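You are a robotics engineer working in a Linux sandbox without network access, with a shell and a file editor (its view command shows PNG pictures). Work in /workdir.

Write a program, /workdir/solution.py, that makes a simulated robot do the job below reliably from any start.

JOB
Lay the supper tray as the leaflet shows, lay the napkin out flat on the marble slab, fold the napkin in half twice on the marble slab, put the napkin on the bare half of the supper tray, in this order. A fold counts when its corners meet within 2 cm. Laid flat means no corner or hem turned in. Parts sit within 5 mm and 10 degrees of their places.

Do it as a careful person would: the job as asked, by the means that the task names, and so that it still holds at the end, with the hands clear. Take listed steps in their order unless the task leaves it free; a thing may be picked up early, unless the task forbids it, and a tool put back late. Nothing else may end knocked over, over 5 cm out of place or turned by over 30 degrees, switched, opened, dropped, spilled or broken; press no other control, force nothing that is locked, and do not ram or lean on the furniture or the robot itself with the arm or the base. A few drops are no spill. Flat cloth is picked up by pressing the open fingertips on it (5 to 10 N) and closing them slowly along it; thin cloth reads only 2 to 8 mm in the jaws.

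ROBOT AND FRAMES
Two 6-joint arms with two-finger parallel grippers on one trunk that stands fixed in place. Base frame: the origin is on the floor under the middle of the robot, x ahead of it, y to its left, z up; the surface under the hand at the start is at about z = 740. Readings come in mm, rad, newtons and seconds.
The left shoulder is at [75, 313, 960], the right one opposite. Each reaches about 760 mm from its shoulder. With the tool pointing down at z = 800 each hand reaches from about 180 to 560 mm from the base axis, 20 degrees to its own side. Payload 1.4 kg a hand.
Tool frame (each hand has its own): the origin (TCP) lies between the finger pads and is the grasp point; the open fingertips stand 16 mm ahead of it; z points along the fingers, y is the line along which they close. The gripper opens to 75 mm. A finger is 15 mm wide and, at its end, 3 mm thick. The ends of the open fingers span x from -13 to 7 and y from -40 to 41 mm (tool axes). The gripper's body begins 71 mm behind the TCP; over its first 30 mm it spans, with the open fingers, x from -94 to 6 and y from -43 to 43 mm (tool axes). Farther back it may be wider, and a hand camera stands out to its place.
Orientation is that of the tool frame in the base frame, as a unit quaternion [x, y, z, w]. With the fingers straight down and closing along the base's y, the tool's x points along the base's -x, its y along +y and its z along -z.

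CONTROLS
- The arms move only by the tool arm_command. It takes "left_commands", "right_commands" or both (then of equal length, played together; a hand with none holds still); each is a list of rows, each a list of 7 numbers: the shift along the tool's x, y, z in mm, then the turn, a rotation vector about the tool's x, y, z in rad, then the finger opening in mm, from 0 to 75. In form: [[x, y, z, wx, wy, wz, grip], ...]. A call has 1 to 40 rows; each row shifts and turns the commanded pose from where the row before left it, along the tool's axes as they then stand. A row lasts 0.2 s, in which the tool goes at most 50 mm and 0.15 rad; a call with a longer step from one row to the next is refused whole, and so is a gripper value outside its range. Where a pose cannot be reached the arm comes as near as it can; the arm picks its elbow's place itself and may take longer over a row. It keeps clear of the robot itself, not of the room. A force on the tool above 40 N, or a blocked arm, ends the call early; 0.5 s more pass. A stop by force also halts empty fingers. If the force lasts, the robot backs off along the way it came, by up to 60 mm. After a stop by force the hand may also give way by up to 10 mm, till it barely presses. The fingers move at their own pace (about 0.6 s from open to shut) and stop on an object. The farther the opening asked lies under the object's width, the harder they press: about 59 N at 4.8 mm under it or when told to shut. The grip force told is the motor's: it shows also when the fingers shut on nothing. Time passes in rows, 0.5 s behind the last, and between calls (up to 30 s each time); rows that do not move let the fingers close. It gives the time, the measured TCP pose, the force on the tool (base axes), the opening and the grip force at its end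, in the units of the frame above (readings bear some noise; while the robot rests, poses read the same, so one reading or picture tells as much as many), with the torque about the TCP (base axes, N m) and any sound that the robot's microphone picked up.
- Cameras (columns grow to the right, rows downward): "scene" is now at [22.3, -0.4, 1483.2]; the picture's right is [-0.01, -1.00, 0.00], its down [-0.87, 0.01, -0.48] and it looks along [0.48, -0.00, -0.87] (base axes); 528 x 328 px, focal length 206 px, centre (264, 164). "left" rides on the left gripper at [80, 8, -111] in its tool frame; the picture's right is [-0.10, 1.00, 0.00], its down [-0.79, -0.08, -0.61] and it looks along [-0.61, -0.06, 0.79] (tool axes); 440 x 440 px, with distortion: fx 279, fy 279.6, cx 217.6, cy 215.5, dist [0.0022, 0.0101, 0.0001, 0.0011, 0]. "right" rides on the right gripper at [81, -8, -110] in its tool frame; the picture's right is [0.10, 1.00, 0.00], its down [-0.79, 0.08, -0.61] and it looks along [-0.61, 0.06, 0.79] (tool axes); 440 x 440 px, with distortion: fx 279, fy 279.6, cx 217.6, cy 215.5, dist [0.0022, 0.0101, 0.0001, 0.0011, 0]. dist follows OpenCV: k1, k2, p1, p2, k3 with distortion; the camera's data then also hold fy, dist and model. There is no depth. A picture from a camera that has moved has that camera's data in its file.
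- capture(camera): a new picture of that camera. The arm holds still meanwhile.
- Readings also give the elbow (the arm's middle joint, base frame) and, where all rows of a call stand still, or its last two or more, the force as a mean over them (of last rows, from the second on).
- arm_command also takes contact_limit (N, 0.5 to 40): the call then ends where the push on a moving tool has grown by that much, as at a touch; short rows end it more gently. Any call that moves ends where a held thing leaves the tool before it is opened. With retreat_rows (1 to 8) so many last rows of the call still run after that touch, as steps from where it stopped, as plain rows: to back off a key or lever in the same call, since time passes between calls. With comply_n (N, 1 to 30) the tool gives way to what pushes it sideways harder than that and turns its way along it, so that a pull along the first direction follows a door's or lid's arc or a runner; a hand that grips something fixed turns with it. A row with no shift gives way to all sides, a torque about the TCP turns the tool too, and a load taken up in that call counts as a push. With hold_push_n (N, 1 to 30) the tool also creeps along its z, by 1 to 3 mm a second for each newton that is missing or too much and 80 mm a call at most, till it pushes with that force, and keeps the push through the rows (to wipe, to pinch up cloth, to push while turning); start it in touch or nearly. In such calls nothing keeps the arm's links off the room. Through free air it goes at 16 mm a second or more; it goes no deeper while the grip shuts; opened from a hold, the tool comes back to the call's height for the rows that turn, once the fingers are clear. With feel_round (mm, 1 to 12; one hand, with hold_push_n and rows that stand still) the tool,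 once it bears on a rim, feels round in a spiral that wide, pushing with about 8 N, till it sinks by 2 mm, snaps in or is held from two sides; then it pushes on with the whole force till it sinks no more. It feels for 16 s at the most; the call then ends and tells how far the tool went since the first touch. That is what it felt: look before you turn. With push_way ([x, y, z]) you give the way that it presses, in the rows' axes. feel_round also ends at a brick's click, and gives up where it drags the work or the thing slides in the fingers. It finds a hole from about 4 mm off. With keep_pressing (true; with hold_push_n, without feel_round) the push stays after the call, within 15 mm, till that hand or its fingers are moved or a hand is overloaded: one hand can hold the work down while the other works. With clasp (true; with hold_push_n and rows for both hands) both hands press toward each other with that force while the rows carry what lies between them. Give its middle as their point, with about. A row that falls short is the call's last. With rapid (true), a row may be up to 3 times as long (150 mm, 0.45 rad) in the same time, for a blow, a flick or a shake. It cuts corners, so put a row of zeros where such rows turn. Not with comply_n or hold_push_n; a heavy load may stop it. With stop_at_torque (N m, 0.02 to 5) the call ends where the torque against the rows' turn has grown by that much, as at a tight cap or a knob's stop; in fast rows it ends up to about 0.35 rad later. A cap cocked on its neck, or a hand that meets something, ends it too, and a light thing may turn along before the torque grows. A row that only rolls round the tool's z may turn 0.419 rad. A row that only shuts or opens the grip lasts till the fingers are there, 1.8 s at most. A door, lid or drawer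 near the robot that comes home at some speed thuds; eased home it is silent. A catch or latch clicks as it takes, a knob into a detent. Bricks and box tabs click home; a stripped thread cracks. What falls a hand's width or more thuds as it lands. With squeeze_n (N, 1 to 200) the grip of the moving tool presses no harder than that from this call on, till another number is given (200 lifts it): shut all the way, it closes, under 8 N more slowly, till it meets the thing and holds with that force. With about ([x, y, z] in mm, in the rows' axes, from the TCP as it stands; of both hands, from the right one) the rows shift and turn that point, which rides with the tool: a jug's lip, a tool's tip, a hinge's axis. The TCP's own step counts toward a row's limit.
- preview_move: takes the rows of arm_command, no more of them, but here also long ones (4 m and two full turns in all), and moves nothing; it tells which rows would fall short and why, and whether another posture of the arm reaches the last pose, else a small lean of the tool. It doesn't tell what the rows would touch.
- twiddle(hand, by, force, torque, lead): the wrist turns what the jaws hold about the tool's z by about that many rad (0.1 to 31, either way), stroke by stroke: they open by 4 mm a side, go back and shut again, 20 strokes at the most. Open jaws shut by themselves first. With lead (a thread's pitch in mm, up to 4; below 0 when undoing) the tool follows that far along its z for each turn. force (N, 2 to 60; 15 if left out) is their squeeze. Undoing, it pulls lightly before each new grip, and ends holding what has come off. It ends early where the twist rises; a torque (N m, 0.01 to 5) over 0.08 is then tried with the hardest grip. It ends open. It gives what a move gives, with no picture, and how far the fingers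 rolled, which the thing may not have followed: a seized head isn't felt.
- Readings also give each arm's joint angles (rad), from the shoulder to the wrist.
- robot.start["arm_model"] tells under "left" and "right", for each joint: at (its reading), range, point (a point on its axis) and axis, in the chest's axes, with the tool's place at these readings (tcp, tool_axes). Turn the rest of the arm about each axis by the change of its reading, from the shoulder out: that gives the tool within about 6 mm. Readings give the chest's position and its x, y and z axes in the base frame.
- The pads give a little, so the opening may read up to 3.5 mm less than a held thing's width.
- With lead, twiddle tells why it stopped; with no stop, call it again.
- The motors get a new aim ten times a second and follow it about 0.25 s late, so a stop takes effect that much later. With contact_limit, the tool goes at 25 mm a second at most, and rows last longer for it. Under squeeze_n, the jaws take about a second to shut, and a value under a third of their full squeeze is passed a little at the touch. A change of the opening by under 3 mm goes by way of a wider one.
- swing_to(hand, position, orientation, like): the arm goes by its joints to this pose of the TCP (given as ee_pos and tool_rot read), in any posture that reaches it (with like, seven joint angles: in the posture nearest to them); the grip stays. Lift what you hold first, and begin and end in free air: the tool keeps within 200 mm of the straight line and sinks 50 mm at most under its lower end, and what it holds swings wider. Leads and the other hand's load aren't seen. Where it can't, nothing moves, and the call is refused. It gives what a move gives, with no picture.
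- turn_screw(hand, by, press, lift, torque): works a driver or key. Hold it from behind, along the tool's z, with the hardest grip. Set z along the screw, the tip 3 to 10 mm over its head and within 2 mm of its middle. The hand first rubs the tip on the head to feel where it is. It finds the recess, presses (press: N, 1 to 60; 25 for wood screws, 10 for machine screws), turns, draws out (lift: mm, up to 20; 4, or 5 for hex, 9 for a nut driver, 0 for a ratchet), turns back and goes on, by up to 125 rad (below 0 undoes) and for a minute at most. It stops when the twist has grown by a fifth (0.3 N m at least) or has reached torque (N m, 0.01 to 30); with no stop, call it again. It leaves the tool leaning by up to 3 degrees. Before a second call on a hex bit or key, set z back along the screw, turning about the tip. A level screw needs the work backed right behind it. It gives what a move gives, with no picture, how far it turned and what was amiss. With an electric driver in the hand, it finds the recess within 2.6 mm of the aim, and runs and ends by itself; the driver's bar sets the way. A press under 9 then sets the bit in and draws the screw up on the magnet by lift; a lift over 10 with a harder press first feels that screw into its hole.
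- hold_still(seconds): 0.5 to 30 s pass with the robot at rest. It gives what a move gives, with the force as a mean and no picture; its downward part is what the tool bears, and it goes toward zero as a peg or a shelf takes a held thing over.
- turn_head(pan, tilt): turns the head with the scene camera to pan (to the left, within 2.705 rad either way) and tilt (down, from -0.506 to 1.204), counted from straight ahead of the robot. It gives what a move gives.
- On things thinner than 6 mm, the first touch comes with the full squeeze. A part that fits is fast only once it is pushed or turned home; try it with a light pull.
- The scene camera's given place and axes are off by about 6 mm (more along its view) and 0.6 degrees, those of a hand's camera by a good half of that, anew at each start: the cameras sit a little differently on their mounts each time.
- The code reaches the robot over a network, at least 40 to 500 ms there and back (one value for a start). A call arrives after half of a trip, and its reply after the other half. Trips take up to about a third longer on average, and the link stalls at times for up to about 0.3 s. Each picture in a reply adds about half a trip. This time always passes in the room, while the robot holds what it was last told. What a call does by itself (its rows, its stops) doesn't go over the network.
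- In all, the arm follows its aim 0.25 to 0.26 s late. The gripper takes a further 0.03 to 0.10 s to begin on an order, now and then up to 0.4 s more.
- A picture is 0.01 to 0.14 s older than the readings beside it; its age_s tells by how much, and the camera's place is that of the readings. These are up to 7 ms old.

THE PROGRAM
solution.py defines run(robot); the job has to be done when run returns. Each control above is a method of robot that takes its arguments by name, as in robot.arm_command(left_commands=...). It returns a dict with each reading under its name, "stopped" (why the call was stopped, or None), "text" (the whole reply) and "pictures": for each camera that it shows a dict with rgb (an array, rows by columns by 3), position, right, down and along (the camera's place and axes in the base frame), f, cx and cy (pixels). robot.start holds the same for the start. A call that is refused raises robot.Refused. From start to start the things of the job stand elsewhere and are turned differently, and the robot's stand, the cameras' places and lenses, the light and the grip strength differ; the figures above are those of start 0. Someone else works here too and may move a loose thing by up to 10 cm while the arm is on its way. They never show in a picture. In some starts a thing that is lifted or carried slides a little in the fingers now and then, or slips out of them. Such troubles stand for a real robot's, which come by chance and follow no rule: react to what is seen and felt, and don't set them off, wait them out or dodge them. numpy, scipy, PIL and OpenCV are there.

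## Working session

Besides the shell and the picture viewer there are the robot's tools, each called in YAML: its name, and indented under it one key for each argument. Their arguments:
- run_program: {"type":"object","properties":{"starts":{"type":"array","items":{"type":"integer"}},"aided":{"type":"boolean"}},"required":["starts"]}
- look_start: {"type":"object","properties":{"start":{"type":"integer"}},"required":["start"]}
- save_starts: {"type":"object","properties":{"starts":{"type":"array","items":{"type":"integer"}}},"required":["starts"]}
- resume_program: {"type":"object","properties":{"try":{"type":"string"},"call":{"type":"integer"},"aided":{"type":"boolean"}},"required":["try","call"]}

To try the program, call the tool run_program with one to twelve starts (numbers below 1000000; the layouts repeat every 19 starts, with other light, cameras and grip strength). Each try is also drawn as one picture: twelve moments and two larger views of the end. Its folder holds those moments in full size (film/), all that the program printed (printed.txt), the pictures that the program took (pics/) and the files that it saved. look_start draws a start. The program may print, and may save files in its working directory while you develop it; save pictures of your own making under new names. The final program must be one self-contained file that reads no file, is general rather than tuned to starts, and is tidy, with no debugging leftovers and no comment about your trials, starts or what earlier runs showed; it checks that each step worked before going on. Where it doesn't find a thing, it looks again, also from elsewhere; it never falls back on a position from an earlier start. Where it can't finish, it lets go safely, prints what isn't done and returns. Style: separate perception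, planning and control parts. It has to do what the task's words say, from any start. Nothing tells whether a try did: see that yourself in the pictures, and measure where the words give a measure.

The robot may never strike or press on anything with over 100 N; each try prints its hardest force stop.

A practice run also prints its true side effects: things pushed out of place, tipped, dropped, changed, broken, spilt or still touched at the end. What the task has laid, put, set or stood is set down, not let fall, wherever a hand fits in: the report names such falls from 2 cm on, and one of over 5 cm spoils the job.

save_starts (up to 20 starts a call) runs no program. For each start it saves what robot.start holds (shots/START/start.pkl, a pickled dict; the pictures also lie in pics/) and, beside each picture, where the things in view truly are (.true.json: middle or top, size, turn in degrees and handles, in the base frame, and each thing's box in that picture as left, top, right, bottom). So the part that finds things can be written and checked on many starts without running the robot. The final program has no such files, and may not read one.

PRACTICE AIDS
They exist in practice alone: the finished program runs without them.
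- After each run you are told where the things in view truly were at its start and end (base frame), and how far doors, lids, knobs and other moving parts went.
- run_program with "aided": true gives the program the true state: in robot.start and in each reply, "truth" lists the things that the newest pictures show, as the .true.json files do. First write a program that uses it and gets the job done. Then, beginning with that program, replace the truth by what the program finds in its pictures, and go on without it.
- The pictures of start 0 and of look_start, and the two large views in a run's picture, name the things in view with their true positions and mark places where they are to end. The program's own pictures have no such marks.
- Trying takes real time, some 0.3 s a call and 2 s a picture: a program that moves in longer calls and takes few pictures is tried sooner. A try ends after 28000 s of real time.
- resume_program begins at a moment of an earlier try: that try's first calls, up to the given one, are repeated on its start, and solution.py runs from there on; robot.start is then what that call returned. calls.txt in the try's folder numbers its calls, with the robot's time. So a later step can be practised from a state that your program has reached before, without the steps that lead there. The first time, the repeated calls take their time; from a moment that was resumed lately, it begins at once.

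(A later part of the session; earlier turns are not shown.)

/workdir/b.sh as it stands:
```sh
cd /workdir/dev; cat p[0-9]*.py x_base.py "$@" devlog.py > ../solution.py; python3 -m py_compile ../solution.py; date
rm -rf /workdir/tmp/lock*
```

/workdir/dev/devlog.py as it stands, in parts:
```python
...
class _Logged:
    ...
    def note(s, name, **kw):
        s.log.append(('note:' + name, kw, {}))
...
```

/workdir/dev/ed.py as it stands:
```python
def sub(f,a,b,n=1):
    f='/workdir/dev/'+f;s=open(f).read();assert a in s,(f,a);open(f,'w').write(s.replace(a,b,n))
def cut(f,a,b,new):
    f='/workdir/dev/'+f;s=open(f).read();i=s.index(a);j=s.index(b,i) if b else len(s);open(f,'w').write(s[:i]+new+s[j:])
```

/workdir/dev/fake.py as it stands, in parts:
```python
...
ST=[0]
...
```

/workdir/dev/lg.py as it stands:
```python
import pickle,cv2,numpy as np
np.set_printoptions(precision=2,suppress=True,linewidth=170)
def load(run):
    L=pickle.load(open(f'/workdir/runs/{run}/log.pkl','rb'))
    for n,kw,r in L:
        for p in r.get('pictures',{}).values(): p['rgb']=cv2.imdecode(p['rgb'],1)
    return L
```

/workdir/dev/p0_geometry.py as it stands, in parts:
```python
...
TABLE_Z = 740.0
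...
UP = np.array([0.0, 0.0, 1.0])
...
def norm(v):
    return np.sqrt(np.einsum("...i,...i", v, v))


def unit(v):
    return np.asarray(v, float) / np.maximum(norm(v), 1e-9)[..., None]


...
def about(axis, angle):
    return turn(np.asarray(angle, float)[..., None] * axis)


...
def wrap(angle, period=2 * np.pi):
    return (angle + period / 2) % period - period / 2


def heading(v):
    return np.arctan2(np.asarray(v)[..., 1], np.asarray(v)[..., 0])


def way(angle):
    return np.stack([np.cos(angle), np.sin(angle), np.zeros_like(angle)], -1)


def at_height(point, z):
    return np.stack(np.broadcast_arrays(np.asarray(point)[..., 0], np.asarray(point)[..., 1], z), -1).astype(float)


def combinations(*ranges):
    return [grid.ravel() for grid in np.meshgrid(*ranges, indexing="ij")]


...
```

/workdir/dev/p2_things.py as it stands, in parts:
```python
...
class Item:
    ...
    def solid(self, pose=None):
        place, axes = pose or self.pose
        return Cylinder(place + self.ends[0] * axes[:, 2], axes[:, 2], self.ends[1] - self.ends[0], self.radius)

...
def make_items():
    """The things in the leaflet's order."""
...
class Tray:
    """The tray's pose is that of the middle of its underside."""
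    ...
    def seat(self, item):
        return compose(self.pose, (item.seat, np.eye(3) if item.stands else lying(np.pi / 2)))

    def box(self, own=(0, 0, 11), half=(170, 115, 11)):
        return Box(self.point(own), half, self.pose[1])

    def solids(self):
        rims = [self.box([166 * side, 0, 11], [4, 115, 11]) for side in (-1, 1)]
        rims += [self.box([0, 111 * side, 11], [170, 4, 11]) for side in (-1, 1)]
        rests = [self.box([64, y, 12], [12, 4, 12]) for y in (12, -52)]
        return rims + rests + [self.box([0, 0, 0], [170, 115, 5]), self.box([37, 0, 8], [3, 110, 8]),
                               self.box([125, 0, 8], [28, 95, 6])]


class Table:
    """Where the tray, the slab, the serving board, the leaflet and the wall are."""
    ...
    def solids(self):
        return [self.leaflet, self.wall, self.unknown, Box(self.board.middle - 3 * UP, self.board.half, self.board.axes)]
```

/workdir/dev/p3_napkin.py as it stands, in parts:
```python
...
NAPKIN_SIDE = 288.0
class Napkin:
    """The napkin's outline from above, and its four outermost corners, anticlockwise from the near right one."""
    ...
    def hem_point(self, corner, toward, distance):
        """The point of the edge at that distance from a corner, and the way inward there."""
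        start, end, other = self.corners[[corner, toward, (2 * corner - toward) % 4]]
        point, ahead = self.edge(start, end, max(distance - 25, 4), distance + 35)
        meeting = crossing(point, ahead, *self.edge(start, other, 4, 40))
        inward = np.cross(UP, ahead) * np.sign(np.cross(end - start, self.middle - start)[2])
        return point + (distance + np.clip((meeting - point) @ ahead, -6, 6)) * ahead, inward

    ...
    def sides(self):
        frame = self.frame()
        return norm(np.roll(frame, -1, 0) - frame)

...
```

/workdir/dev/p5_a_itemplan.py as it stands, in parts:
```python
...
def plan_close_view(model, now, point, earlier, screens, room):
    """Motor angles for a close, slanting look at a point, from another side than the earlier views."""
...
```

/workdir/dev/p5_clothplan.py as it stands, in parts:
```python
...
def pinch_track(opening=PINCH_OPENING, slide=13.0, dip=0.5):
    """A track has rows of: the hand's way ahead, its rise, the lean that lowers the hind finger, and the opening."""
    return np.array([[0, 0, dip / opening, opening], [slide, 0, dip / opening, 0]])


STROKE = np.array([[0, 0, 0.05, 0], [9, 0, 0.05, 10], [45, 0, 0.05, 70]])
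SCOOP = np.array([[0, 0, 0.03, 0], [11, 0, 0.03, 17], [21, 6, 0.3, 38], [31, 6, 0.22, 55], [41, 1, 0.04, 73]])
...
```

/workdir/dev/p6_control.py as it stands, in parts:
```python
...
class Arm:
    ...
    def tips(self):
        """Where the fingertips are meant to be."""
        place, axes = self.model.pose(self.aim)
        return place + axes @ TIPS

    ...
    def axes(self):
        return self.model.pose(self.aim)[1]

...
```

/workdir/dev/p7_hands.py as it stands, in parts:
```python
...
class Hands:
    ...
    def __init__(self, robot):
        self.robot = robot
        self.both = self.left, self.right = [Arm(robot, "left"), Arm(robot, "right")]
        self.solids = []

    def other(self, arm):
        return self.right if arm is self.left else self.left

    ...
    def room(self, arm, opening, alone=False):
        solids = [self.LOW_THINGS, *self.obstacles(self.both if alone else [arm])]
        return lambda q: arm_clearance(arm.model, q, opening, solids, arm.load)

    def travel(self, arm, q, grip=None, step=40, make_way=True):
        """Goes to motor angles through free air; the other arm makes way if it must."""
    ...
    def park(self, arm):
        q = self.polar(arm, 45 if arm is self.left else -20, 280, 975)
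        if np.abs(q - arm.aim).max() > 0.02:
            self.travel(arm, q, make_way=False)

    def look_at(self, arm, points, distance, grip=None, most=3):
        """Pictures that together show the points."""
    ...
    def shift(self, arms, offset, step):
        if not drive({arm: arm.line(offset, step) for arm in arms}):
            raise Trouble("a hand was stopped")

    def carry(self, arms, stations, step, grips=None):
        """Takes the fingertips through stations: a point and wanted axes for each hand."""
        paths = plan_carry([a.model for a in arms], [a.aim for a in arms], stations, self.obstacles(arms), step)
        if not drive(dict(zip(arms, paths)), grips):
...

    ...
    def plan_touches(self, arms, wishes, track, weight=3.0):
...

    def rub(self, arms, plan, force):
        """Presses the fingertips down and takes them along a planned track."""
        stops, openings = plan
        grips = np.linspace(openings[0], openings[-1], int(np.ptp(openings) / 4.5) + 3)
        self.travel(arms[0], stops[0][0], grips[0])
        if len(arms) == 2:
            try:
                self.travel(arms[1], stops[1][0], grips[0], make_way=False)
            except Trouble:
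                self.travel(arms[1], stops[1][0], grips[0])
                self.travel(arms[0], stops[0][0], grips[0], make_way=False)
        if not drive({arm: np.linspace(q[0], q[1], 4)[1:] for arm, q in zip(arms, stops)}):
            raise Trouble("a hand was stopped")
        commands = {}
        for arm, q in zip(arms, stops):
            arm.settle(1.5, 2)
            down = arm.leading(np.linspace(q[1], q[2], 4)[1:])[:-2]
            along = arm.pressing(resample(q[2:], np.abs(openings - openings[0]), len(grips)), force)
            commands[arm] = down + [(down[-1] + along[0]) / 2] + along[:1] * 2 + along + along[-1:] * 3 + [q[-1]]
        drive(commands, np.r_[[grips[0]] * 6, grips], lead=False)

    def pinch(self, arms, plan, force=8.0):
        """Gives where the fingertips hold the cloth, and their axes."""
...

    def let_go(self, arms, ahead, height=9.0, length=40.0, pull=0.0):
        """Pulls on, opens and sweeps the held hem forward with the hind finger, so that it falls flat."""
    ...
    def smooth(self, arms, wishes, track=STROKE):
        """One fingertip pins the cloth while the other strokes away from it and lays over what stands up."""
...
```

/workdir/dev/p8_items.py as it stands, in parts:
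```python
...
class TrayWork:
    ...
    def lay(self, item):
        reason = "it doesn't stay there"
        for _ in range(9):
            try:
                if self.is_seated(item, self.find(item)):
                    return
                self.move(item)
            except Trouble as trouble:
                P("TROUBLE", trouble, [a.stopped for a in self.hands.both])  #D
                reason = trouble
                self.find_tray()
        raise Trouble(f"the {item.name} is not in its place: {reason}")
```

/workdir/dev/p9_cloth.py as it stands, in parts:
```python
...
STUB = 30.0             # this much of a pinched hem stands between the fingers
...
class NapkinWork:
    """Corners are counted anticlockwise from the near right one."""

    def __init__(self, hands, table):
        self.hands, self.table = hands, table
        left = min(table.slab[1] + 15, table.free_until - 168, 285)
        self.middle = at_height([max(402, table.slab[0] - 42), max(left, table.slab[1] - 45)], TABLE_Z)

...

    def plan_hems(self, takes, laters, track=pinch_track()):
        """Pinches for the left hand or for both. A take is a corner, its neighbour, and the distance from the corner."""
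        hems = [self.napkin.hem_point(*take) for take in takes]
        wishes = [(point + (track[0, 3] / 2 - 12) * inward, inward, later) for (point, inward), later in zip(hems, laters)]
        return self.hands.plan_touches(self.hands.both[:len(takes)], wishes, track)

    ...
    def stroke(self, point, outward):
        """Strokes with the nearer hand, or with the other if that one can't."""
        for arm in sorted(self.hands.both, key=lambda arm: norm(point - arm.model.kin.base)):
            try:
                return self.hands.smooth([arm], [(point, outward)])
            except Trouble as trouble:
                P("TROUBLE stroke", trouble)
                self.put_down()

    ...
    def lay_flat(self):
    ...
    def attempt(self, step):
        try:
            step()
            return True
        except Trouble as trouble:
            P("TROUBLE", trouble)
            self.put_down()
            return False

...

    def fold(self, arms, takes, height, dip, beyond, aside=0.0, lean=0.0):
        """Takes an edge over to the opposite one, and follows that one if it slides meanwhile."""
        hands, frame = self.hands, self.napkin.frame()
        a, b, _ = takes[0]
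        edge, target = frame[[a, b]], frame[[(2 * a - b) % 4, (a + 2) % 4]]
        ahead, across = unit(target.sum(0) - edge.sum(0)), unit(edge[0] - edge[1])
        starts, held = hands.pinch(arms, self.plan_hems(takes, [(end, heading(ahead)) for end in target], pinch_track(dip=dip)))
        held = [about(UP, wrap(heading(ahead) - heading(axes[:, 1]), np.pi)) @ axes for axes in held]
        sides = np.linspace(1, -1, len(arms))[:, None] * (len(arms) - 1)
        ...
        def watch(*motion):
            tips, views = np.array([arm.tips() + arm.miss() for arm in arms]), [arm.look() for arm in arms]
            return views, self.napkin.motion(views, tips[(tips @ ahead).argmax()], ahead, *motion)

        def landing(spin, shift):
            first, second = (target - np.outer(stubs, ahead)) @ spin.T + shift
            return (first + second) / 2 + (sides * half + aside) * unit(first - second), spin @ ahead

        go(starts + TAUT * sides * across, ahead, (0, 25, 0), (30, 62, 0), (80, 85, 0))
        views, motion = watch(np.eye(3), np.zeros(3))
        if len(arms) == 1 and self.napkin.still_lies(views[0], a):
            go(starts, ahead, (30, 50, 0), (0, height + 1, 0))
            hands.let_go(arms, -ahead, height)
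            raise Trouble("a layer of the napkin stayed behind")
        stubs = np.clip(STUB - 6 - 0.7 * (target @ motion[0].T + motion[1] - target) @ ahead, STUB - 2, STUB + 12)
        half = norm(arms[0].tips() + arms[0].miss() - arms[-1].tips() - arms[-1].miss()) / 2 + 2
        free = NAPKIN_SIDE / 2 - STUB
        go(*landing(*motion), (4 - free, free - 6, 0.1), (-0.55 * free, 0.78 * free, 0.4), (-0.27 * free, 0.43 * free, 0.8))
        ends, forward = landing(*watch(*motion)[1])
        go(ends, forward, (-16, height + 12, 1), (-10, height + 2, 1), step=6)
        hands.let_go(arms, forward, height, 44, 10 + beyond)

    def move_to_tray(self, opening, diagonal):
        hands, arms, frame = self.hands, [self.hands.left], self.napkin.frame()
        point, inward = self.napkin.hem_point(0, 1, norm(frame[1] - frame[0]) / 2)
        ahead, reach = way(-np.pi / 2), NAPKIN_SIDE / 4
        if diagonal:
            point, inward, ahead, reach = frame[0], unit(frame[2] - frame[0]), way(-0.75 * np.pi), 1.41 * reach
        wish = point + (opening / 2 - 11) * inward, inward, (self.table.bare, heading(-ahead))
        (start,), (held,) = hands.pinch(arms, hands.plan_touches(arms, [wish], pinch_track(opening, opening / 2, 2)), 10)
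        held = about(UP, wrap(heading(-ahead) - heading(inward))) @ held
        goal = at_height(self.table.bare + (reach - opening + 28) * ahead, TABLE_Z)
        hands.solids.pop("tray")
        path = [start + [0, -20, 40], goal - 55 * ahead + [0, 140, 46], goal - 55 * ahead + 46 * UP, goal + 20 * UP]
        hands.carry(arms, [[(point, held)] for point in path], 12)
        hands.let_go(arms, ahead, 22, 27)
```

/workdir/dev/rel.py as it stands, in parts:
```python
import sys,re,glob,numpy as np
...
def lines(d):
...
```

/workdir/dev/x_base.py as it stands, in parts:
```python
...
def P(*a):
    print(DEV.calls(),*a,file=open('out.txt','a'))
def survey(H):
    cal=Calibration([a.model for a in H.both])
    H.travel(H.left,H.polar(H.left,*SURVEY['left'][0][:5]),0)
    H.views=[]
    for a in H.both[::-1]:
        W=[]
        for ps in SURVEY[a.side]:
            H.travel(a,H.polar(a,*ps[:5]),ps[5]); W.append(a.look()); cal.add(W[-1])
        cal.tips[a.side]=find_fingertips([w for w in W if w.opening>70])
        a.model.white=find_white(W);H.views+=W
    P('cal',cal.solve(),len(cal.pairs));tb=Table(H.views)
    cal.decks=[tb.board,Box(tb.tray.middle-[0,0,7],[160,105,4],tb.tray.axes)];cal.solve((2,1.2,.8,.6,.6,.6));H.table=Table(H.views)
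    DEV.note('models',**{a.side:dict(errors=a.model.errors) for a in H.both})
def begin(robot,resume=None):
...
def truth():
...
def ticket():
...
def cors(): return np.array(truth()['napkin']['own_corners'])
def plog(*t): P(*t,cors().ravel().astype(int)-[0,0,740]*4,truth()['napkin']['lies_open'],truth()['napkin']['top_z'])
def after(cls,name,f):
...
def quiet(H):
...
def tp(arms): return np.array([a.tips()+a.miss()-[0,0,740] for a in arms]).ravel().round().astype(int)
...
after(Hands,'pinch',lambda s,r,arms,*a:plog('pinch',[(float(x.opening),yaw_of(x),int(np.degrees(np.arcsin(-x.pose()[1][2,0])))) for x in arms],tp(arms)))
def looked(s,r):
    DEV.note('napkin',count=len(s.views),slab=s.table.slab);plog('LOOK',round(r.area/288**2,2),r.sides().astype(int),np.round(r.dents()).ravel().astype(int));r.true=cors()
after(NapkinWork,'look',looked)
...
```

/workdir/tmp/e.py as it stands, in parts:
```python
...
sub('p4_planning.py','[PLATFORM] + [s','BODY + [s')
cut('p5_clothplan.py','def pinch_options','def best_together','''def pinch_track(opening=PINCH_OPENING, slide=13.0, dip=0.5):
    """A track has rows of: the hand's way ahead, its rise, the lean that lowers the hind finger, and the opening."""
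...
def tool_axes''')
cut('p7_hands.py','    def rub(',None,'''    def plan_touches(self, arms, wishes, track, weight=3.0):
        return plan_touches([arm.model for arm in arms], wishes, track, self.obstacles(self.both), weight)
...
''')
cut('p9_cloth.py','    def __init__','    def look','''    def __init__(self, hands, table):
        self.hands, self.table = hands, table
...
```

```bash
cd /workdir && cat dev/st.py; python3 dev/st.py 029; cat dev/ov.py | cut -c1-220; cat dev/vw.py | cut -c1-220
```

```text
import sys,re,glob,numpy as np;sys.path.insert(0,'/workdir/dev')
from rel import lines
f=lambda v:'('+','.join(str(int(x)) for x in v)+')'
R=[]
for d in glob.glob(f'runs/{sys.argv[1]}_*'):
    L=list(lines(d));v=([int(l.split()[-1]) for k,c,l,m in L if k=='variant']+[0])[0];o=f'v{v} {d[14:]}:';flat=False
    for k,c,l,m in L:
        if c is not None: C=c
        if k=='LOOK' and not flat: o+=' '+l.split()[-2]
        if k=='TROUBLE': o+=' !'+l.split('TROUBLE')[1].strip()[:28]
        if k=='pinch' and flat: o+=' p'+'/'.join(re.findall(r'\((.*?),',l))
        if k=='STAGE':
            s=l.split()[2]
            if s=='flat':
                flat=True;m_=C.mean(0);a=np.arctan2(*(C-m_)[:,1::-1].T)%(2*np.pi);I=np.argsort(a);o+=' z'+f(C[I,2])+'\n    '
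                continue
            c=C[I]
            if s=='fold1': o+=f' F1 {f(c[1]-c[0])}{f(c[2]-c[3])}'
            else: o+=f' {s} '+''.join(f(c[i,:2]-c[0,:2]) for i in(1,2,3))+f'={np.linalg.norm(c[:,None]-c,axis=2).max():.0f}'
    R.append((v,o))
for v,o in sorted(R): print(o)
v0 29: 0.32 0.4 !the fingers closed on nothin 0.41 0.84 0.93 0.94 z(5,16,1,14)
     p2.2/2.0 F1 (0,9,0)(10,16,8) p8.1 fold2 (-3,10)(0,9)(-11,4)=17 ironed (-6,13)(-3,11)(-8,9)=22 p2.5 tray (-14,6)(-9,2)(-12,-10)=18 end (-14,0)(-11,0)(-17,0)=21
v1 14: 0.32 0.45 0.83 0.97 0.97 z(1,13,4,10)
     p2.0/2.0 F1 (3,-8,2)(5,7,5) p2.9 fold2 (3,-8)(-5,-6)(-11,-5)=25 ironed (4,-7)(-4,5)(-2,3)=16 p4.1 tray (5,-15)(2,-19)(1,-27)=28 end (-1,7)(-4,6)(-8,5)=26
v2 32: 0.32 0.46 0.85 0.94 0.95 z(7,15,1,17)
     p2.3/1.8 F1 (-6,0,1)(-2,5,11) p2.1 fold2 (-3,0)(-2,5)(4,-10)=17 ironed (-1,-1)(0,4)(11,-11)=19 p2.1 tray (-1,-1)(-2,4)(13,-12)=22 end (-1,0)(-2,-5)(4,3)=16
v3 17: 0.32 0.44 !a hand was stopped 0.48 0.85 0.84 0.89 !a hand was stopped 0.89 !the fingers closed on nothin 0.89 0.81 0.84
v4 21: 0.32 0.46 !a hand was stopped 0.48 0.88 0.96 0.94 z(5,18,15,14)
     p1.9/1.9 F1 (-2,2,0)(21,10,-9) p3.5 fold2 (-2,3)(19,12)(-6,4)=34 ironed (5,3)(20,10)(2,15)=26 p5.8 tray (6,2)(15,0)(-6,-11)=25 end (7,0)(0,1)(-15,-1)=25
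v5 36: 0.32 0.44 !a hand was stopped 0.47 0.85 0.96 0.96 z(9,16,1,12)
     p1.9/1.5 F1 (-8,9,-3)(-4,3,-2) p2.9 fold2 (-9,7)(2,15)(4,12)=15 ironed (-9,7)(3,16)(6,14)=17 p7.3 tray (-8,2)(1,12)(5,-5)=17 !stroke a hand was stopped end (-9,2)(3,11)(8,-2)=17
v6 3: 0.32 0.41 0.95 0.95 z(1,1,7,1)
     p1.6/2.0 !the napkin can't be carried  F1 (-70,-14,3)(-34,-2,1) p2.4 fold2 (-69,-19)(-31,1)(18,-4)=88 ironed (-70,-15)(-31,7)(24,-4)=95 p2.0 tray (-68,-30)(-35,2)(22,1)=95 !stroke the napkin slipped, o end (-70,-28)(-38,1)(22,0)=96
v7 10: 0.32 0.43 0.89 0.91 0.95 0.92 0.91 0.88 0.85 !an arm was stopped on its wa 0.85
v8 8: 0.32 0.44 0.88 0.96 0.97 z(5,7,1,10)
     p1.7/1.5 F1 (-6,-2,5)(-18,-3,13) p2.3 fold2 (-4,-4)(2,9)(10,-9)=20 ironed (-4,-4)(8,7)(17,-11)=22 p10.5 tray (-3,-6)(7,1)(14,-18)=23 end (-6,-1)(8,-4)(6,11)=19
v9 13: 0.32 0.46 !the fingers closed on nothin 0.48 0.85 0.96 0.96 z(7,15,1,13)
     p1.8/1.8 F1 (-15,3,2)(-10,1,-2) p3.0 fold2 (-15,2)(-5,2)(-6,1)=21 ironed (-12,1)(0,7)(6,3)=18 p3.4 tray (-11,-2)(0,0)(4,-14)=19 end (-11,0)(1,2)(3,-2)=21
v10 7: 0.32 0.43 0.85 0.95 0.96 z(7,13,2,9)
     p2.0/2.0 F1 (4,9,0)(22,8,4) p2.0 fold2 (5,9)(12,-19)(-20,-24)=44 ironed (4,9)(11,-20)(-21,-25)=44 p2.5 tray (3,6)(14,-24)(-17,-37)=49 end (3,6)(12,-24)(-16,-29)=41
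v11 2: 0.32 0.42 0.86 0.95 0.96 z(10,12,3,11)
     p1.5/2.0 F1 (-12,11,-6)(6,5,7) p2.2 fold2 (-9,8)(1,6)(-12,3)=14 ironed (-7,8)(5,2)(5,-2)=16 p2.9 tray (-10,4)(2,-1)(-1,-8)=15 end (-10,1)(1,0)(-2,-1)=13
import sys;sys.path.insert(0,'/workdir/dev')
from vw import *
cols=int(sys.argv[1]);size=int(sys.argv[2]);out=[]
for run in sys.argv[3:]:
    run,*sel=run.replace('runs/','').split(':')
    L=load(run);V=views(run,os.environ.get('BASE'));i=-1;row=[]
    for n,kw,r in L:
        if not n.startswith('note'): i+=1
        if n=='note:napkin':
            vs=[V[k] for k in sorted(V) if k<=i][-kw['count']:];g=S.Grid(kw['slab']-220,kw['slab']+220,440/size/2)
            im=cv2.resize(np.uint8(S.mosaic(vs,g.points(kw['slab'][2]+3),lambda v:v.rgb)[0]),(size,size),interpolation=cv2.INTER_AREA)
            for p,c in zip(vs[-1].truth['napkin']['own_corners'],((0,255,0),(0,255,255),(0,0,255),(255,255,0))): cv2.circle(im,tuple(np.int32(g.pixel(p)/2)),2,c,-1)
            im=top(im);cv2.putText(im,run[9:]+':'+str(i),(2,12),0,.4,(0,255,0));row.append(im)
    if sel: row=[row[int(k)] for k in sel if -len(row)<=int(k)<len(row)]
    out+=row
save(out,cols)
# offline: calibrated Views of a run
import sys,pickle,importlib,types;sys.path.insert(0,'/workdir/dev')
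from lg import *
import glob,os
S=types.ModuleType('S')
exec(compile(''.join(open(f).read() for f in sorted(glob.glob('/workdir/dev/p[0-9]*.py'))),'S','exec'),S.__dict__)
S.P=lambda *a:print(*a,end=' ')
def views(run,base=None):
    L=load(run);B=load(base) if base else L
    M={s:S.ArmModel(B[0][2],s) for s in('left','right')};er=[kw for n,kw,r in B if n=='note:models'][-1]
    old=len(er['left']['errors'])<20
    for s in M: M[s].errors=M[s].errors if old else er[s]['errors']
    V={};i=-1;T={}
    for n,kw,r in L:
        if n.startswith('note'): continue
        i+=1;T={**T,**{t['name']:t for t in r.get('truth') or []}}
        if n=='capture' and kw['camera']!='scene':
            s=kw['camera'];v=V[i]=S.View(r['pictures'][s],M[s],np.array(last[s+'_joint angles'])[S.JOINTS],last[s+'_opening']);v.truth=T
        elif 'left_joint angles' in r: last=r
    for s in M: M[s].white=S.find_white([V[k] for k in V if k<=37 and V[k].model.side==s])
    if old:
        W=[V[k] for k in V if k<=37];cal=S.Calibration(M.values())
        for w in W: cal.add(w)
        for m in M.values(): cal.tips[m.side]=S.find_fingertips([w for w in W if w.model is m and w.opening>70])
        cal.solve();tb=S.Table(W);cal.decks=[tb.board,S.Box(tb.tray.middle-[0,0,7],[160,105,4],tb.tray.axes)];cal.solve((2,1.2,.8,.6,.6,.6))
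        for w in V.values(): w.locate()
    return V
def top(im): return np.ascontiguousarray(im[::-1,::-1])
def save(ims,cols,name='a'):
    ims=[np.dstack([i]*3) if i.ndim==2 else i for i in ims];h=max(i.shape[0] for i in ims);w=max(i.shape[1] for i in ims)
    ims=[np.pad(i,((0,h-i.shape[0]),(0,w-i.shape[1]),(0,0))) for i in ims]
    while len(ims)%cols: ims.append(ims[0]*0)
    cv2.imwrite(f'/workdir/tmp/{name}.png',np.uint8(np.vstack([np.hstack(ims[i:i+cols]) for i in range(0,len(ims),cols)]))[...,::-1])
```

```bash
cd /workdir && OMP_NUM_THREADS=1 python3 dev/ov.py 5 330 029_start32 029_start21:-7:-6:-5:-4:-1 && python3 - <<'E'
import pickle
L=pickle.load(open('runs/029_start32/log.pkl','rb'))
for n,kw,r in L[::-1]:
    t=[t for t in r.get('truth') or [] if t['name']=='napkin']
    if t: print(t[0]);break
print([ (k) for k in L[0][2].keys()])
E
```

```text
{'name': 'napkin', 'centre': [261.0, -70.0, 753.0], 'corners': [[188.0, -23.0, 762.0], [211.0, -150.0, 767.0], [346.0, -121.0, 751.0], [312.0, 10.0, 763.0]], 'top_z': 788.0, 'own_corners': [[308.0, 7.0, 748.0], [307.0, 7.0, 749.0], [306.0, 2.0, 751.0], [312.0, 10.0, 763.0]], 'lies_open': 0.24}
['stopped', 'time_s', 'left_ee_pos', 'left_tool_rot', 'left_wrist_force', 'left_wrist_torque', 'left_opening', 'left_grasp_force', 'left_joint angles', 'left_elbow', 'right_ee_pos', 'right_tool_rot', 'right_wrist_force', 'right_wrist_torque', 'right_opening', 'right_grasp_force', 'right_joint angles', 'right_elbow', 'chest position', 'chest axes', 'truth', 'pictures', 'arm_model']
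```

View /workdir/tmp/a.png

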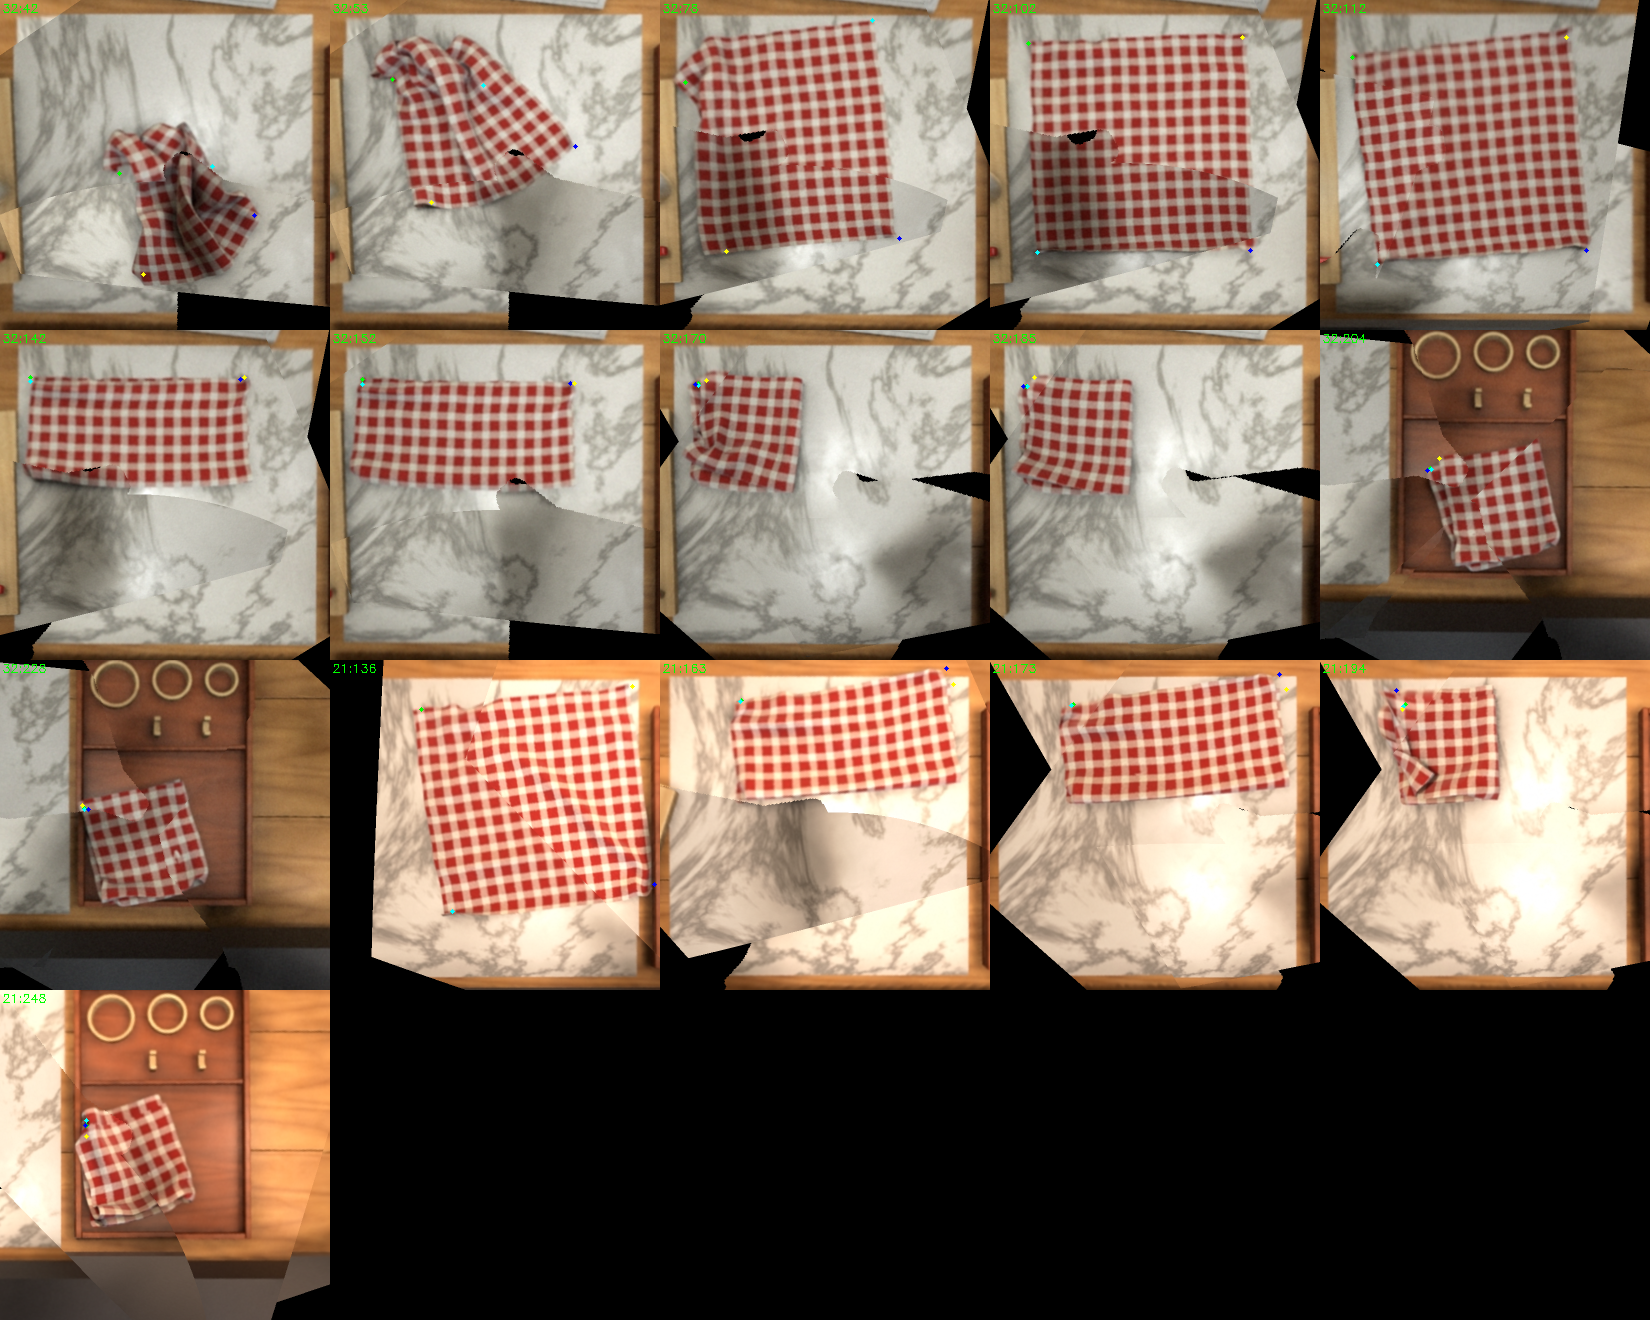

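```bash
cd /workdir && cat dev/rel.py | head -12; cat > tmp/t4.py <<'E'
import sys,re,glob,numpy as np;sys.path.insert(0,'/workdir/dev')
from rel import lines
for d in sorted(glob.glob(f'runs/{sys.argv[1]}_*')):
    o=d[14:]+':'
    for k,c,l,m in lines(d):
        if c is not None: C=c;top=float(l.split()[-1]) if k=='LOOK' else 0
        if k=='STAGE':
            s=l.split()[2]
            if s=='flat': a=np.arctan2(*(C-C.mean(0))[:,1::-1].T)%(2*np.pi);I=np.argsort(a);o+=str(I)
            o+=f" {s} {','.join(str(int(z)) for z in C[I,2])}^{top-740:.0f}"
    print(o)
E
python3 tmp/t4.py 029; ls runs/029_start32/film; python3 - <<'E'
import cv2,glob,numpy as np
f=sorted(glob.glob('/workdir/runs/029_start32/film/*'))
print(cv2.imread(f[0]).shape)
E
```

```text
import sys,re,glob,numpy as np
np.set_printoptions(linewidth=200)
def lines(d):
    for l in open(d+'/out.txt'):
        m=[np.array(x.split(),float) for x in re.findall(r'\[([-\d\. ]+)\]',l)]
        c=[x for x in m if len(x)==12]
        yield l.split()[1] if len(l.split())>1 else '',(c[-1].reshape(4,3) if c else None),l,m
if __name__=='__main__':
  for d in sorted(glob.glob(f'runs/{sys.argv[1]}_*')):
    L=list(lines(d));print(d,[l for k,c,l,m in L if k=='variant'][0].strip())
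    L=[x for x in L if x[1] is not None]
    for k,c,l,m in L[-int(sys.argv[2]):]:
10:
13:[0 1 2 3] flat 7,15,1,13^16 fold1 6,8,6,8^20 fold2 6,6,22,25^38 ironed 1,2,1,2^31 tray 11,13,12,10^35 end 9,10,11,26^43
14:[0 1 2 3] flat 1,13,4,10^13 fold1 1,3,11,6^21 fold2 1,2,19,22^42 ironed 1,1,7,6^27 tray 9,9,19,16^40 end 10,32,32,34^41
17:
2:[0 1 2 3] flat 10,12,3,11^13 fold1 8,2,15,8^21 fold2 2,3,6,8^24 ironed 2,1,2,3^22 tray 10,10,12,13^36 end 8,9,16,17^33
21:[0 1 2 3] flat 5,18,15,14^18 fold1 3,3,1,10^16 fold2 2,2,12,33^33 ironed 1,1,14,2^26 tray 10,9,24,16^43 end 10,9,24,20^44
29:[0 1 2 3] flat 5,16,1,14^16 fold1 1,1,19,11^24 fold2 1,1,1,13^46 ironed 2,7,8,21^37 tray 10,10,9,17^36 end 9,9,9,22^34
3:[0 3 2 1] flat 1,1,7,1^11 fold1 1,4,2,1^19 fold2 1,2,10,1^28 ironed 1,3,5,1^27 tray 9,11,13,9^34 end 9,11,12,9^25
32:[0 1 2 3] flat 7,15,1,17^17 fold1 2,3,16,5^21 fold2 1,2,2,8^31 ironed 1,2,1,1^34 tray 9,10,9,9^41 end 8,9,11,23^48
36:[0 1 2 3] flat 9,16,1,12^16 fold1 7,4,8,10^15 fold2 2,1,4,5^25 ironed 1,1,1,1^24 tray 9,9,10,9^41 end 9,9,9,9^33
7:[0 1 2 3] flat 7,13,2,9^13 fold1 3,3,12,8^20 fold2 2,2,1,17^30 ironed 2,2,1,15^30 tray 10,9,9,22^29 end 10,9,9,17^31
8:[0 1 2 3] flat 5,7,1,10^12 fold1 4,9,22,9^27 fold2 1,7,3,6^22 ironed 1,4,1,1^20 tray 9,12,9,9^28 end 9,12,9,20^33
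00_0s.png
01_25s.png
02_52s.png
03_79s.png
04_108s.png
05_149s.png
06_193s.png
07_239s.png
08_301s.png
09_383s.png
10_475s.png
11_563s.png
(400, 640, 3)
```

```bash
cd /workdir && cp dev/p9_cloth.py tmp/p9_029.py && cp dev/x_cloth.py tmp/x_cloth_029.py && python3 - <<'E'
import sys;sys.path.insert(0,'dev')
from ed import *
cut('p9_cloth.py','    def __init__(self, hands, table):','    def plan_hems','''    def __init__(self, hands, table, tray):
        self.hands, self.slab, self.tray = hands, table.slab.middle, tray
        board_edge = table.board.middle[1] - np.abs(table.board.axes[1]) @ table.board.half
        left = min(self.slab[1] + 15, board_edge - 160, 285)
        self.middle = at_height([max(402, self.slab[0] - 42), max(left, self.slab[1] - 45)], TABLE_Z)

    def look(self, middle=None, half=(165, 165)):
        hands, middle = self.hands, self.middle if middle is None else middle
        hands.park(hands.right)
        points = middle + np.array(combinations(*np.outer(half, np.linspace(-1, 1, 7)), [0])).T
        self.views = hands.look_at(hands.left, points, 130 + 1.45 * max(half), 0)
        self.napkin = Napkin(self.views, middle, self.tray.box())
        return self.napkin

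''')
sub('p9_cloth.py','P("TROUBLE stroke", trouble)','P("TROUBLE stroke", trouble)  #D')
sub('p9_cloth.py','P("TROUBLE", trouble)','P("TROUBLE", trouble, [a.stopped for a in self.hands.both])  #D')
sub('p9_cloth.py','''            try:
                return self.hands.smooth(''','''            try:
                self.hands.park(self.hands.other(arm))
                return self.hands.smooth(''')
sub('p9_cloth.py','def fold(self, arms, takes, height,','def fold(self, arms, takes, lift, height,')
sub('p9_cloth.py','ahead, (0, 25, 0), (30, 62, 0), (80, 85, 0))','ahead, *lift)')
sub('p9_cloth.py','''        half = norm(arms[0].tips()''','''        stubs = stubs if len(arms) == 1 else np.full(2, STUB)
        half = norm(arms[0].tips()''')
sub('p9_cloth.py','''        hands.let_go(arms, forward, height, 44, 10 + beyond)
''','''        hands.let_go(arms, forward, height, 44, 10 + beyond)
        return ends.mean(0) - 35 * forward

    def crease(self, start, end, distances, depth):
        """Presses the fold between two corners flat, which also draws its layers even."""
        arms = [self.hands.left]
        for distance in distances:
            point, inward = self.napkin.hem_point(start, end, distance)
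            self.hands.rub(arms, self.hands.plan_touches(arms, [(point + depth * inward, np.cross(UP, inward), None)], PRESS, 10), 8)
            self.hands.shift(arms, 45 * UP, 12)
''')
cut('p9_cloth.py','    def move_to_tray',None,'''    def move_to_tray(self, opening, diagonal):
        hands, arms, frame, bare = self.hands, [self.hands.left], self.napkin.frame(), self.tray.point([-64, 0, 0])
        point, inward = self.napkin.hem_point(0, 1, norm(frame[1] - frame[0]) / 2)
        ahead, reach = way(-np.pi / 2), NAPKIN_SIDE / 4
        if diagonal:
            point, inward, ahead, reach = frame[0], unit(frame[2] - frame[0]), way(-0.75 * np.pi), 1.41 * reach
        wish = point + (opening / 2 - 11) * inward, inward, (bare, heading(-ahead))
        (start,), (held,) = hands.pinch(arms, hands.plan_touches(arms, [wish], pinch_track(opening, opening / 2, 2), 10))
        held = about(UP, wrap(heading(-ahead) - heading(inward))) @ held
        goal = at_height(bare + (reach - opening + 20) * ahead, TABLE_Z)
        path = [start + [0, -20, 40], goal - 55 * ahead + [0, 140, 46], goal - 55 * ahead + 46 * UP, goal + 20 * UP]
        hands.carry(arms, [[(point, held)] for point in path], 12)
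        hands.let_go(arms, ahead, 19, 30)
''')
sub('p5_clothplan.py','STROKE = ','PRESS = np.array([[0, 12, 0, 66], [0, 0, 0, 66.0]])\nSTROKE = ')
sub('p7_hands.py','np.abs(openings - openings[0]), len(grips))','np.abs(openings - openings[0]) + np.arange(len(openings)) / 99, len(grips))')
sub('x_base.py',"def looked(s,r):\n    DEV.note('napkin',count=len(s.views),slab=s.table.slab)","def looked(s,r,*a):\n    DEV.note('napkin',count=len(s.views),slab=a[0] if a else s.middle)")
E
cat > dev/x_cloth.py <<'E'

def true_motion(s,views,behind,ahead,*a):
    k=np.argsort(s.true@ahead)[2:];A,B=s.true[k],cors()[k];R=about(UP,wrap(heading(B[1]-B[0])-heading(A[1]-A[0])))
    P('watch',(B@ahead-behind@ahead).round(),cors().ravel().astype(int)-[0,0,740]*4,tp(HH.both))
    return R,at_height(B.mean(0)-R@A.mean(0),0)
Napkin.motion=true_motion
Napkin.is_flat=lambda s:truth()['napkin']['lies_open']>=.93 and norm(cors()-np.roll(cors(),1,0)).min()>252
after(Hands,'rub',lambda s,r,arms,plan,f:plog('pressed') if plan[1][0]==66 else 0)
def side(H,c):
    try:
        q=plan_close_view(H.left.model,H.left.aim,c,[],[],H.room(H.left,75));H.travel(H.left,q[0],75);H.left.look()
    except Exception as e: P('side',e)
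def setup(robot):
    global HH
    HH=H=begin(robot);items=make_items();tray=Tray(H.table.tray,items)
    H.solids=[i.solid(tray.seat(i)) for i in items]+tray.solids()+H.table.solids()
    return H,NapkinWork(H,H.table,tray)
def run(robot):
    n=ticket();H,W=setup(robot);P('variant',n);d=(9,15)[n%2]
    W.lay_flat();W.look();P('STAGE flat')
    m=W.fold(H.both,[(3,0,20),(0,3,20)],[(0,25,0),(0,80,0),(5,140,0)],9,.5,(-4,4,12)[n%3]);W.look(m,(95,165));P('STAGE fold1')
    W.crease(0,3,(140,45,235),d);W.look(m,(95,165));P('STAGE fold1')
    m=W.fold([H.left],[(1,0,W.napkin.sides()[0]*.5)],[(0,25,0),(30,62,0),(80,85,0)],10,2.4,(2,11)[n//2%2],3,.4);W.look(m,(95,95));P('STAGE fold2')
    W.crease(0,1,(70,),d);W.look(m,(95,95));P('STAGE creased')
    if n//6:
        p,i=W.napkin.hem_point(2,3,25);o=unit(-i+.6*np.cross(UP,i));W.stroke(p-52*o/(o@-i)+2*UP,o)
        W.look(m,(95,95));P('STAGE ironed')
    W.attempt(lambda:W.move_to_tray(*((40,0),(62,0),(48,1))[n//2%3]))
    W.look(W.tray.point([-64,0,8]),(95,95));P('STAGE tray');side(H,cors().mean(0));quiet(H)
E
cat dev/fake.py | cut -c1-250; sh b.sh x_cloth.py
```

```text
# kinematic stand-in for dry runs of the planning code
import sys,pickle,json,glob,numpy as np,os
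sys.path.insert(0,'/workdir');import solution as S
from scipy.spatial.transform import Rotation
class Fake:
    class Refused(Exception):pass
    def __init__(s,n):
        s.start=pickle.load(open(f'/workdir/shots/{n}/start.pkl','rb'))
        s.start['truth']=sum([json.load(open(f))['things'] for f in glob.glob(f'/workdir/shots/{n}/pics/*.true.json')],[])
        s.k={h:S.Kinematics(s.start,h) for h in('left','right')};s.p={h:s.k[h].pose(s.k[h].at) for h in s.k};s.r=dict(s.start);s.t=0
    def rep(s):
        for h in s.k: s.r[h+'_joint angles']=np.insert(s.k[h].solve(*s.p[h]),2,0)
        return dict(s.r,pictures={})
    def swing_to(s,hand,position,orientation,like=None): s.p[hand]=np.array(position),Rotation.from_quat(orientation).as_matrix();return s.rep()
    def arm_command(s,**kw):
        for h in s.k:
            for r in kw.get(h+'_commands',[]):
                p,R=s.p[h];s.p[h]=p+R@r[:3],R@S.turn(r[3:6]);s.r[h+'_opening']=max(r[6],1.5*(p[2]<770 or s.r[h+'_opening']==1.5))
        return s.rep()
    def capture(s,camera): return s.start
    def hold_still(s,seconds): return s.rep()
S.Calibration.solve=lambda s:0;S.Calibration.add=lambda s,v:0
import cv2
ST=[0]
S.Napkin.still_lies=lambda *a:False
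for nm in('draw_out','spread','fold','move_to_tray'): S.after(S.NapkinWork,nm,lambda *a:ST.__setitem__(0,ST[0]+1))
S.Napkin.motion=lambda s,*a:(np.eye(3),np.zeros(3))
def look(s,old=S.NapkinWork.look):
    m=s.middle[:2]-[6,0];sl=s.table.slab[:2];h=144;S.truth()['napkin']['lies_open']=1
    sq=lambda a,b,c,d:m+np.array([[a,c],[b,c],[b,d],[a,d]])
    poly=[sl+np.array([[-68,-119],[60,-20],[35,75],[-150,40],[-150,-20],[-125,-80]]),m+np.array([[-20,-90],[120,30],[125,170],[-70,140],[-75,0]]),sq(-h,h,-h,110),sq(-h,h,-h,h),sq(0,h,-h,h),sq(0,h,0,h),sq(-72,72,-72,72)][ST[0]]
    def mosaic(v,pts,l):
        im=np.zeros(pts.shape[:2],'f4');cv2.fillPoly(im,[np.int32(poly-pts[0,0,:2])[:,::-1].copy()],1);return im,im>-1
    S.mosaic=mosaic;return old(s)
S.NapkinWork.look=look
os.chdir('/workdir/tmp')
for n in sys.argv[1:]:
    ST[0]=0;open('out.txt','w');S.run(Fake(int(n)));t=open('out.txt').read();print(n,[l.split(')] [')[0].replace('1.5, ','').replace('pinch ','') for l in t.split('\n') if ' pinch ' in l or 'TROUB' in l],t[t.find('Traceback'):][-900:])
os.system('rm -rf /workdir/tmp/lock*')
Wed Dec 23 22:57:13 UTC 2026
```

```bash
cd /workdir && cat dev/t_plan2.py | cut -c1-250 | head -30
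```

```text
# dry run of the item control code from the perceived survey of logged runs
import sys,time
src=open('/workdir/dev/fake.py').read();exec(src[:src.index('S.Calibration.solve=')])
sys.path.insert(0,'/workdir/dev');import t_tray,vw;t_tray.S=vw.S=S
os.makedirs(f'/workdir/tmp/d{sys.argv[1]}',exist_ok=True);os.chdir(f'/workdir/tmp/d{sys.argv[1]}');np.set_printoptions(precision=1,suppress=True)
R_={int(r[9:])%19:r for r in t_tray.runs()};fs,se=S.fit_shape,S.Item.search
S.TrayWork.holds=staticmethod(lambda a,i:True);S.ie=S.se=lambda *a:''
for n in map(int,sys.argv[1:]):
    S.fit_shape,S.Item.search=fs,se;t0=time.time()
    get,K=t_tray.cached(R_[n]);V=[get(k) for k in K if k<=37];open('out.txt','w');S.DEV=S._Logged(Fake(int(R_[n][9:])));H=S.Hands(S.DEV);H.right.model,H.left.model=V[0].model,V[-1].model
    W=S.TrayWork(H,S.Table(V),V)
    S.fit_shape=lambda shape,guess,v,sp,*a,**k:(guess,.6+guess[0][2]/1e4);S.Item.search=lambda s,*a,**k:(s.pose,.6);W.find_tray()
    for it in W.items:
        try: W.lay(it)
        except S.Trouble as e: print(e)
    L=[l.split() for l in open('out.txt')];print(n,S.DEV.calls(),round(time.time()-t0),*[f"{l[2][:2]}{l[3][0].upper()}{' '.join(l).split('[')[-1].split()[0]}" for l in L if l[1]=='PLAN'],[' '.join(l[2:-2]) for l in L if 'TROUB' in l[1]][:2],flush=Tru
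print(max((lambda m,r:(m[:,1]+r).max())(*H.left.model.balls(H.polar(H.left,*p[:5]),75)) for p in S.SURVEY['left']))
```

```bash
cd /workdir && python3 - <<'E'
import sys;sys.path.insert(0,'dev')
from ed import *
sub('fake.py','def look(s,old=S.NapkinWork.look):\n    m=s.middle[:2]-[6,0];sl=s.table.slab[:2]','''def survey(H):
    T=S.truth();t=np.array(T['supper tray']['centre']);tb=H.table=S.Table.__new__(S.Table);B=S.Box
    tb.tray=B(t,[170,115,11]);tb.slab=B(t+[15,330,-12],[200,200,0]);tb.board=B(T['serving board']['centre'],[135,80,5]);tb.leaflet=B(t+[330,330,120],[148,210,1],S.about([0,1,0],-1.1));tb.wall=B(t+[0,1125,0],[2000,200,2000]);tb.unknown=B(t-[0,830,0],[600,500,160])
S.survey=survey;S.Napkin.is_flat=lambda s:ST[0]>2
def look(s,*a,old=S.NapkinWork.look):
    m=s.middle[:2]-[6+110*(ST[0]>3),0] if ST[0]<6 else a[0][:2];sl=s.slab[:2]''')
sub('fake.py','return old(s)','return old(s,*a)')
E
export OMP_NUM_THREADS=1; (timeout 500 python3 dev/fake.py 2 8 17 3 2>&1 | tail -20 | cut -c1-700)
```

```text
real time 16 cpu 16
2 ['13 [(-38, 0', '28 [(88, 0), (98, 35', '60 [(0, 15), (60, 20', '92 [(89, 0), (90, 5', '143 [(14, -14', '175 [(0, 0'] 

real time 16 cpu 32
8 ['13 [(-38, 0', '28 [(88, -9), (120, 10', '60 [(-22, 20), (-22, -9', '92 [(-90, 0), (90, 10', '143 [(0, 0', '177 [(0, 0'] 

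real time 17 cpu 50
17 ['13 [(-38, 0', '28 [(88, -9), (120, 10', '60 [(0, 15), (-44, -4', '92 [(90, 0), (90, 5', '143 [(0, 0', '175 [(0, 0'] 

real time 18 cpu 68
3 ['13 [(-38, 0', '28 [(88, 0), (105, 35', '60 [(0, 15), (60, 20', '92 [(90, 0), (90, 5', '143 [(15, -14', '175 [(0, 0'] 
```

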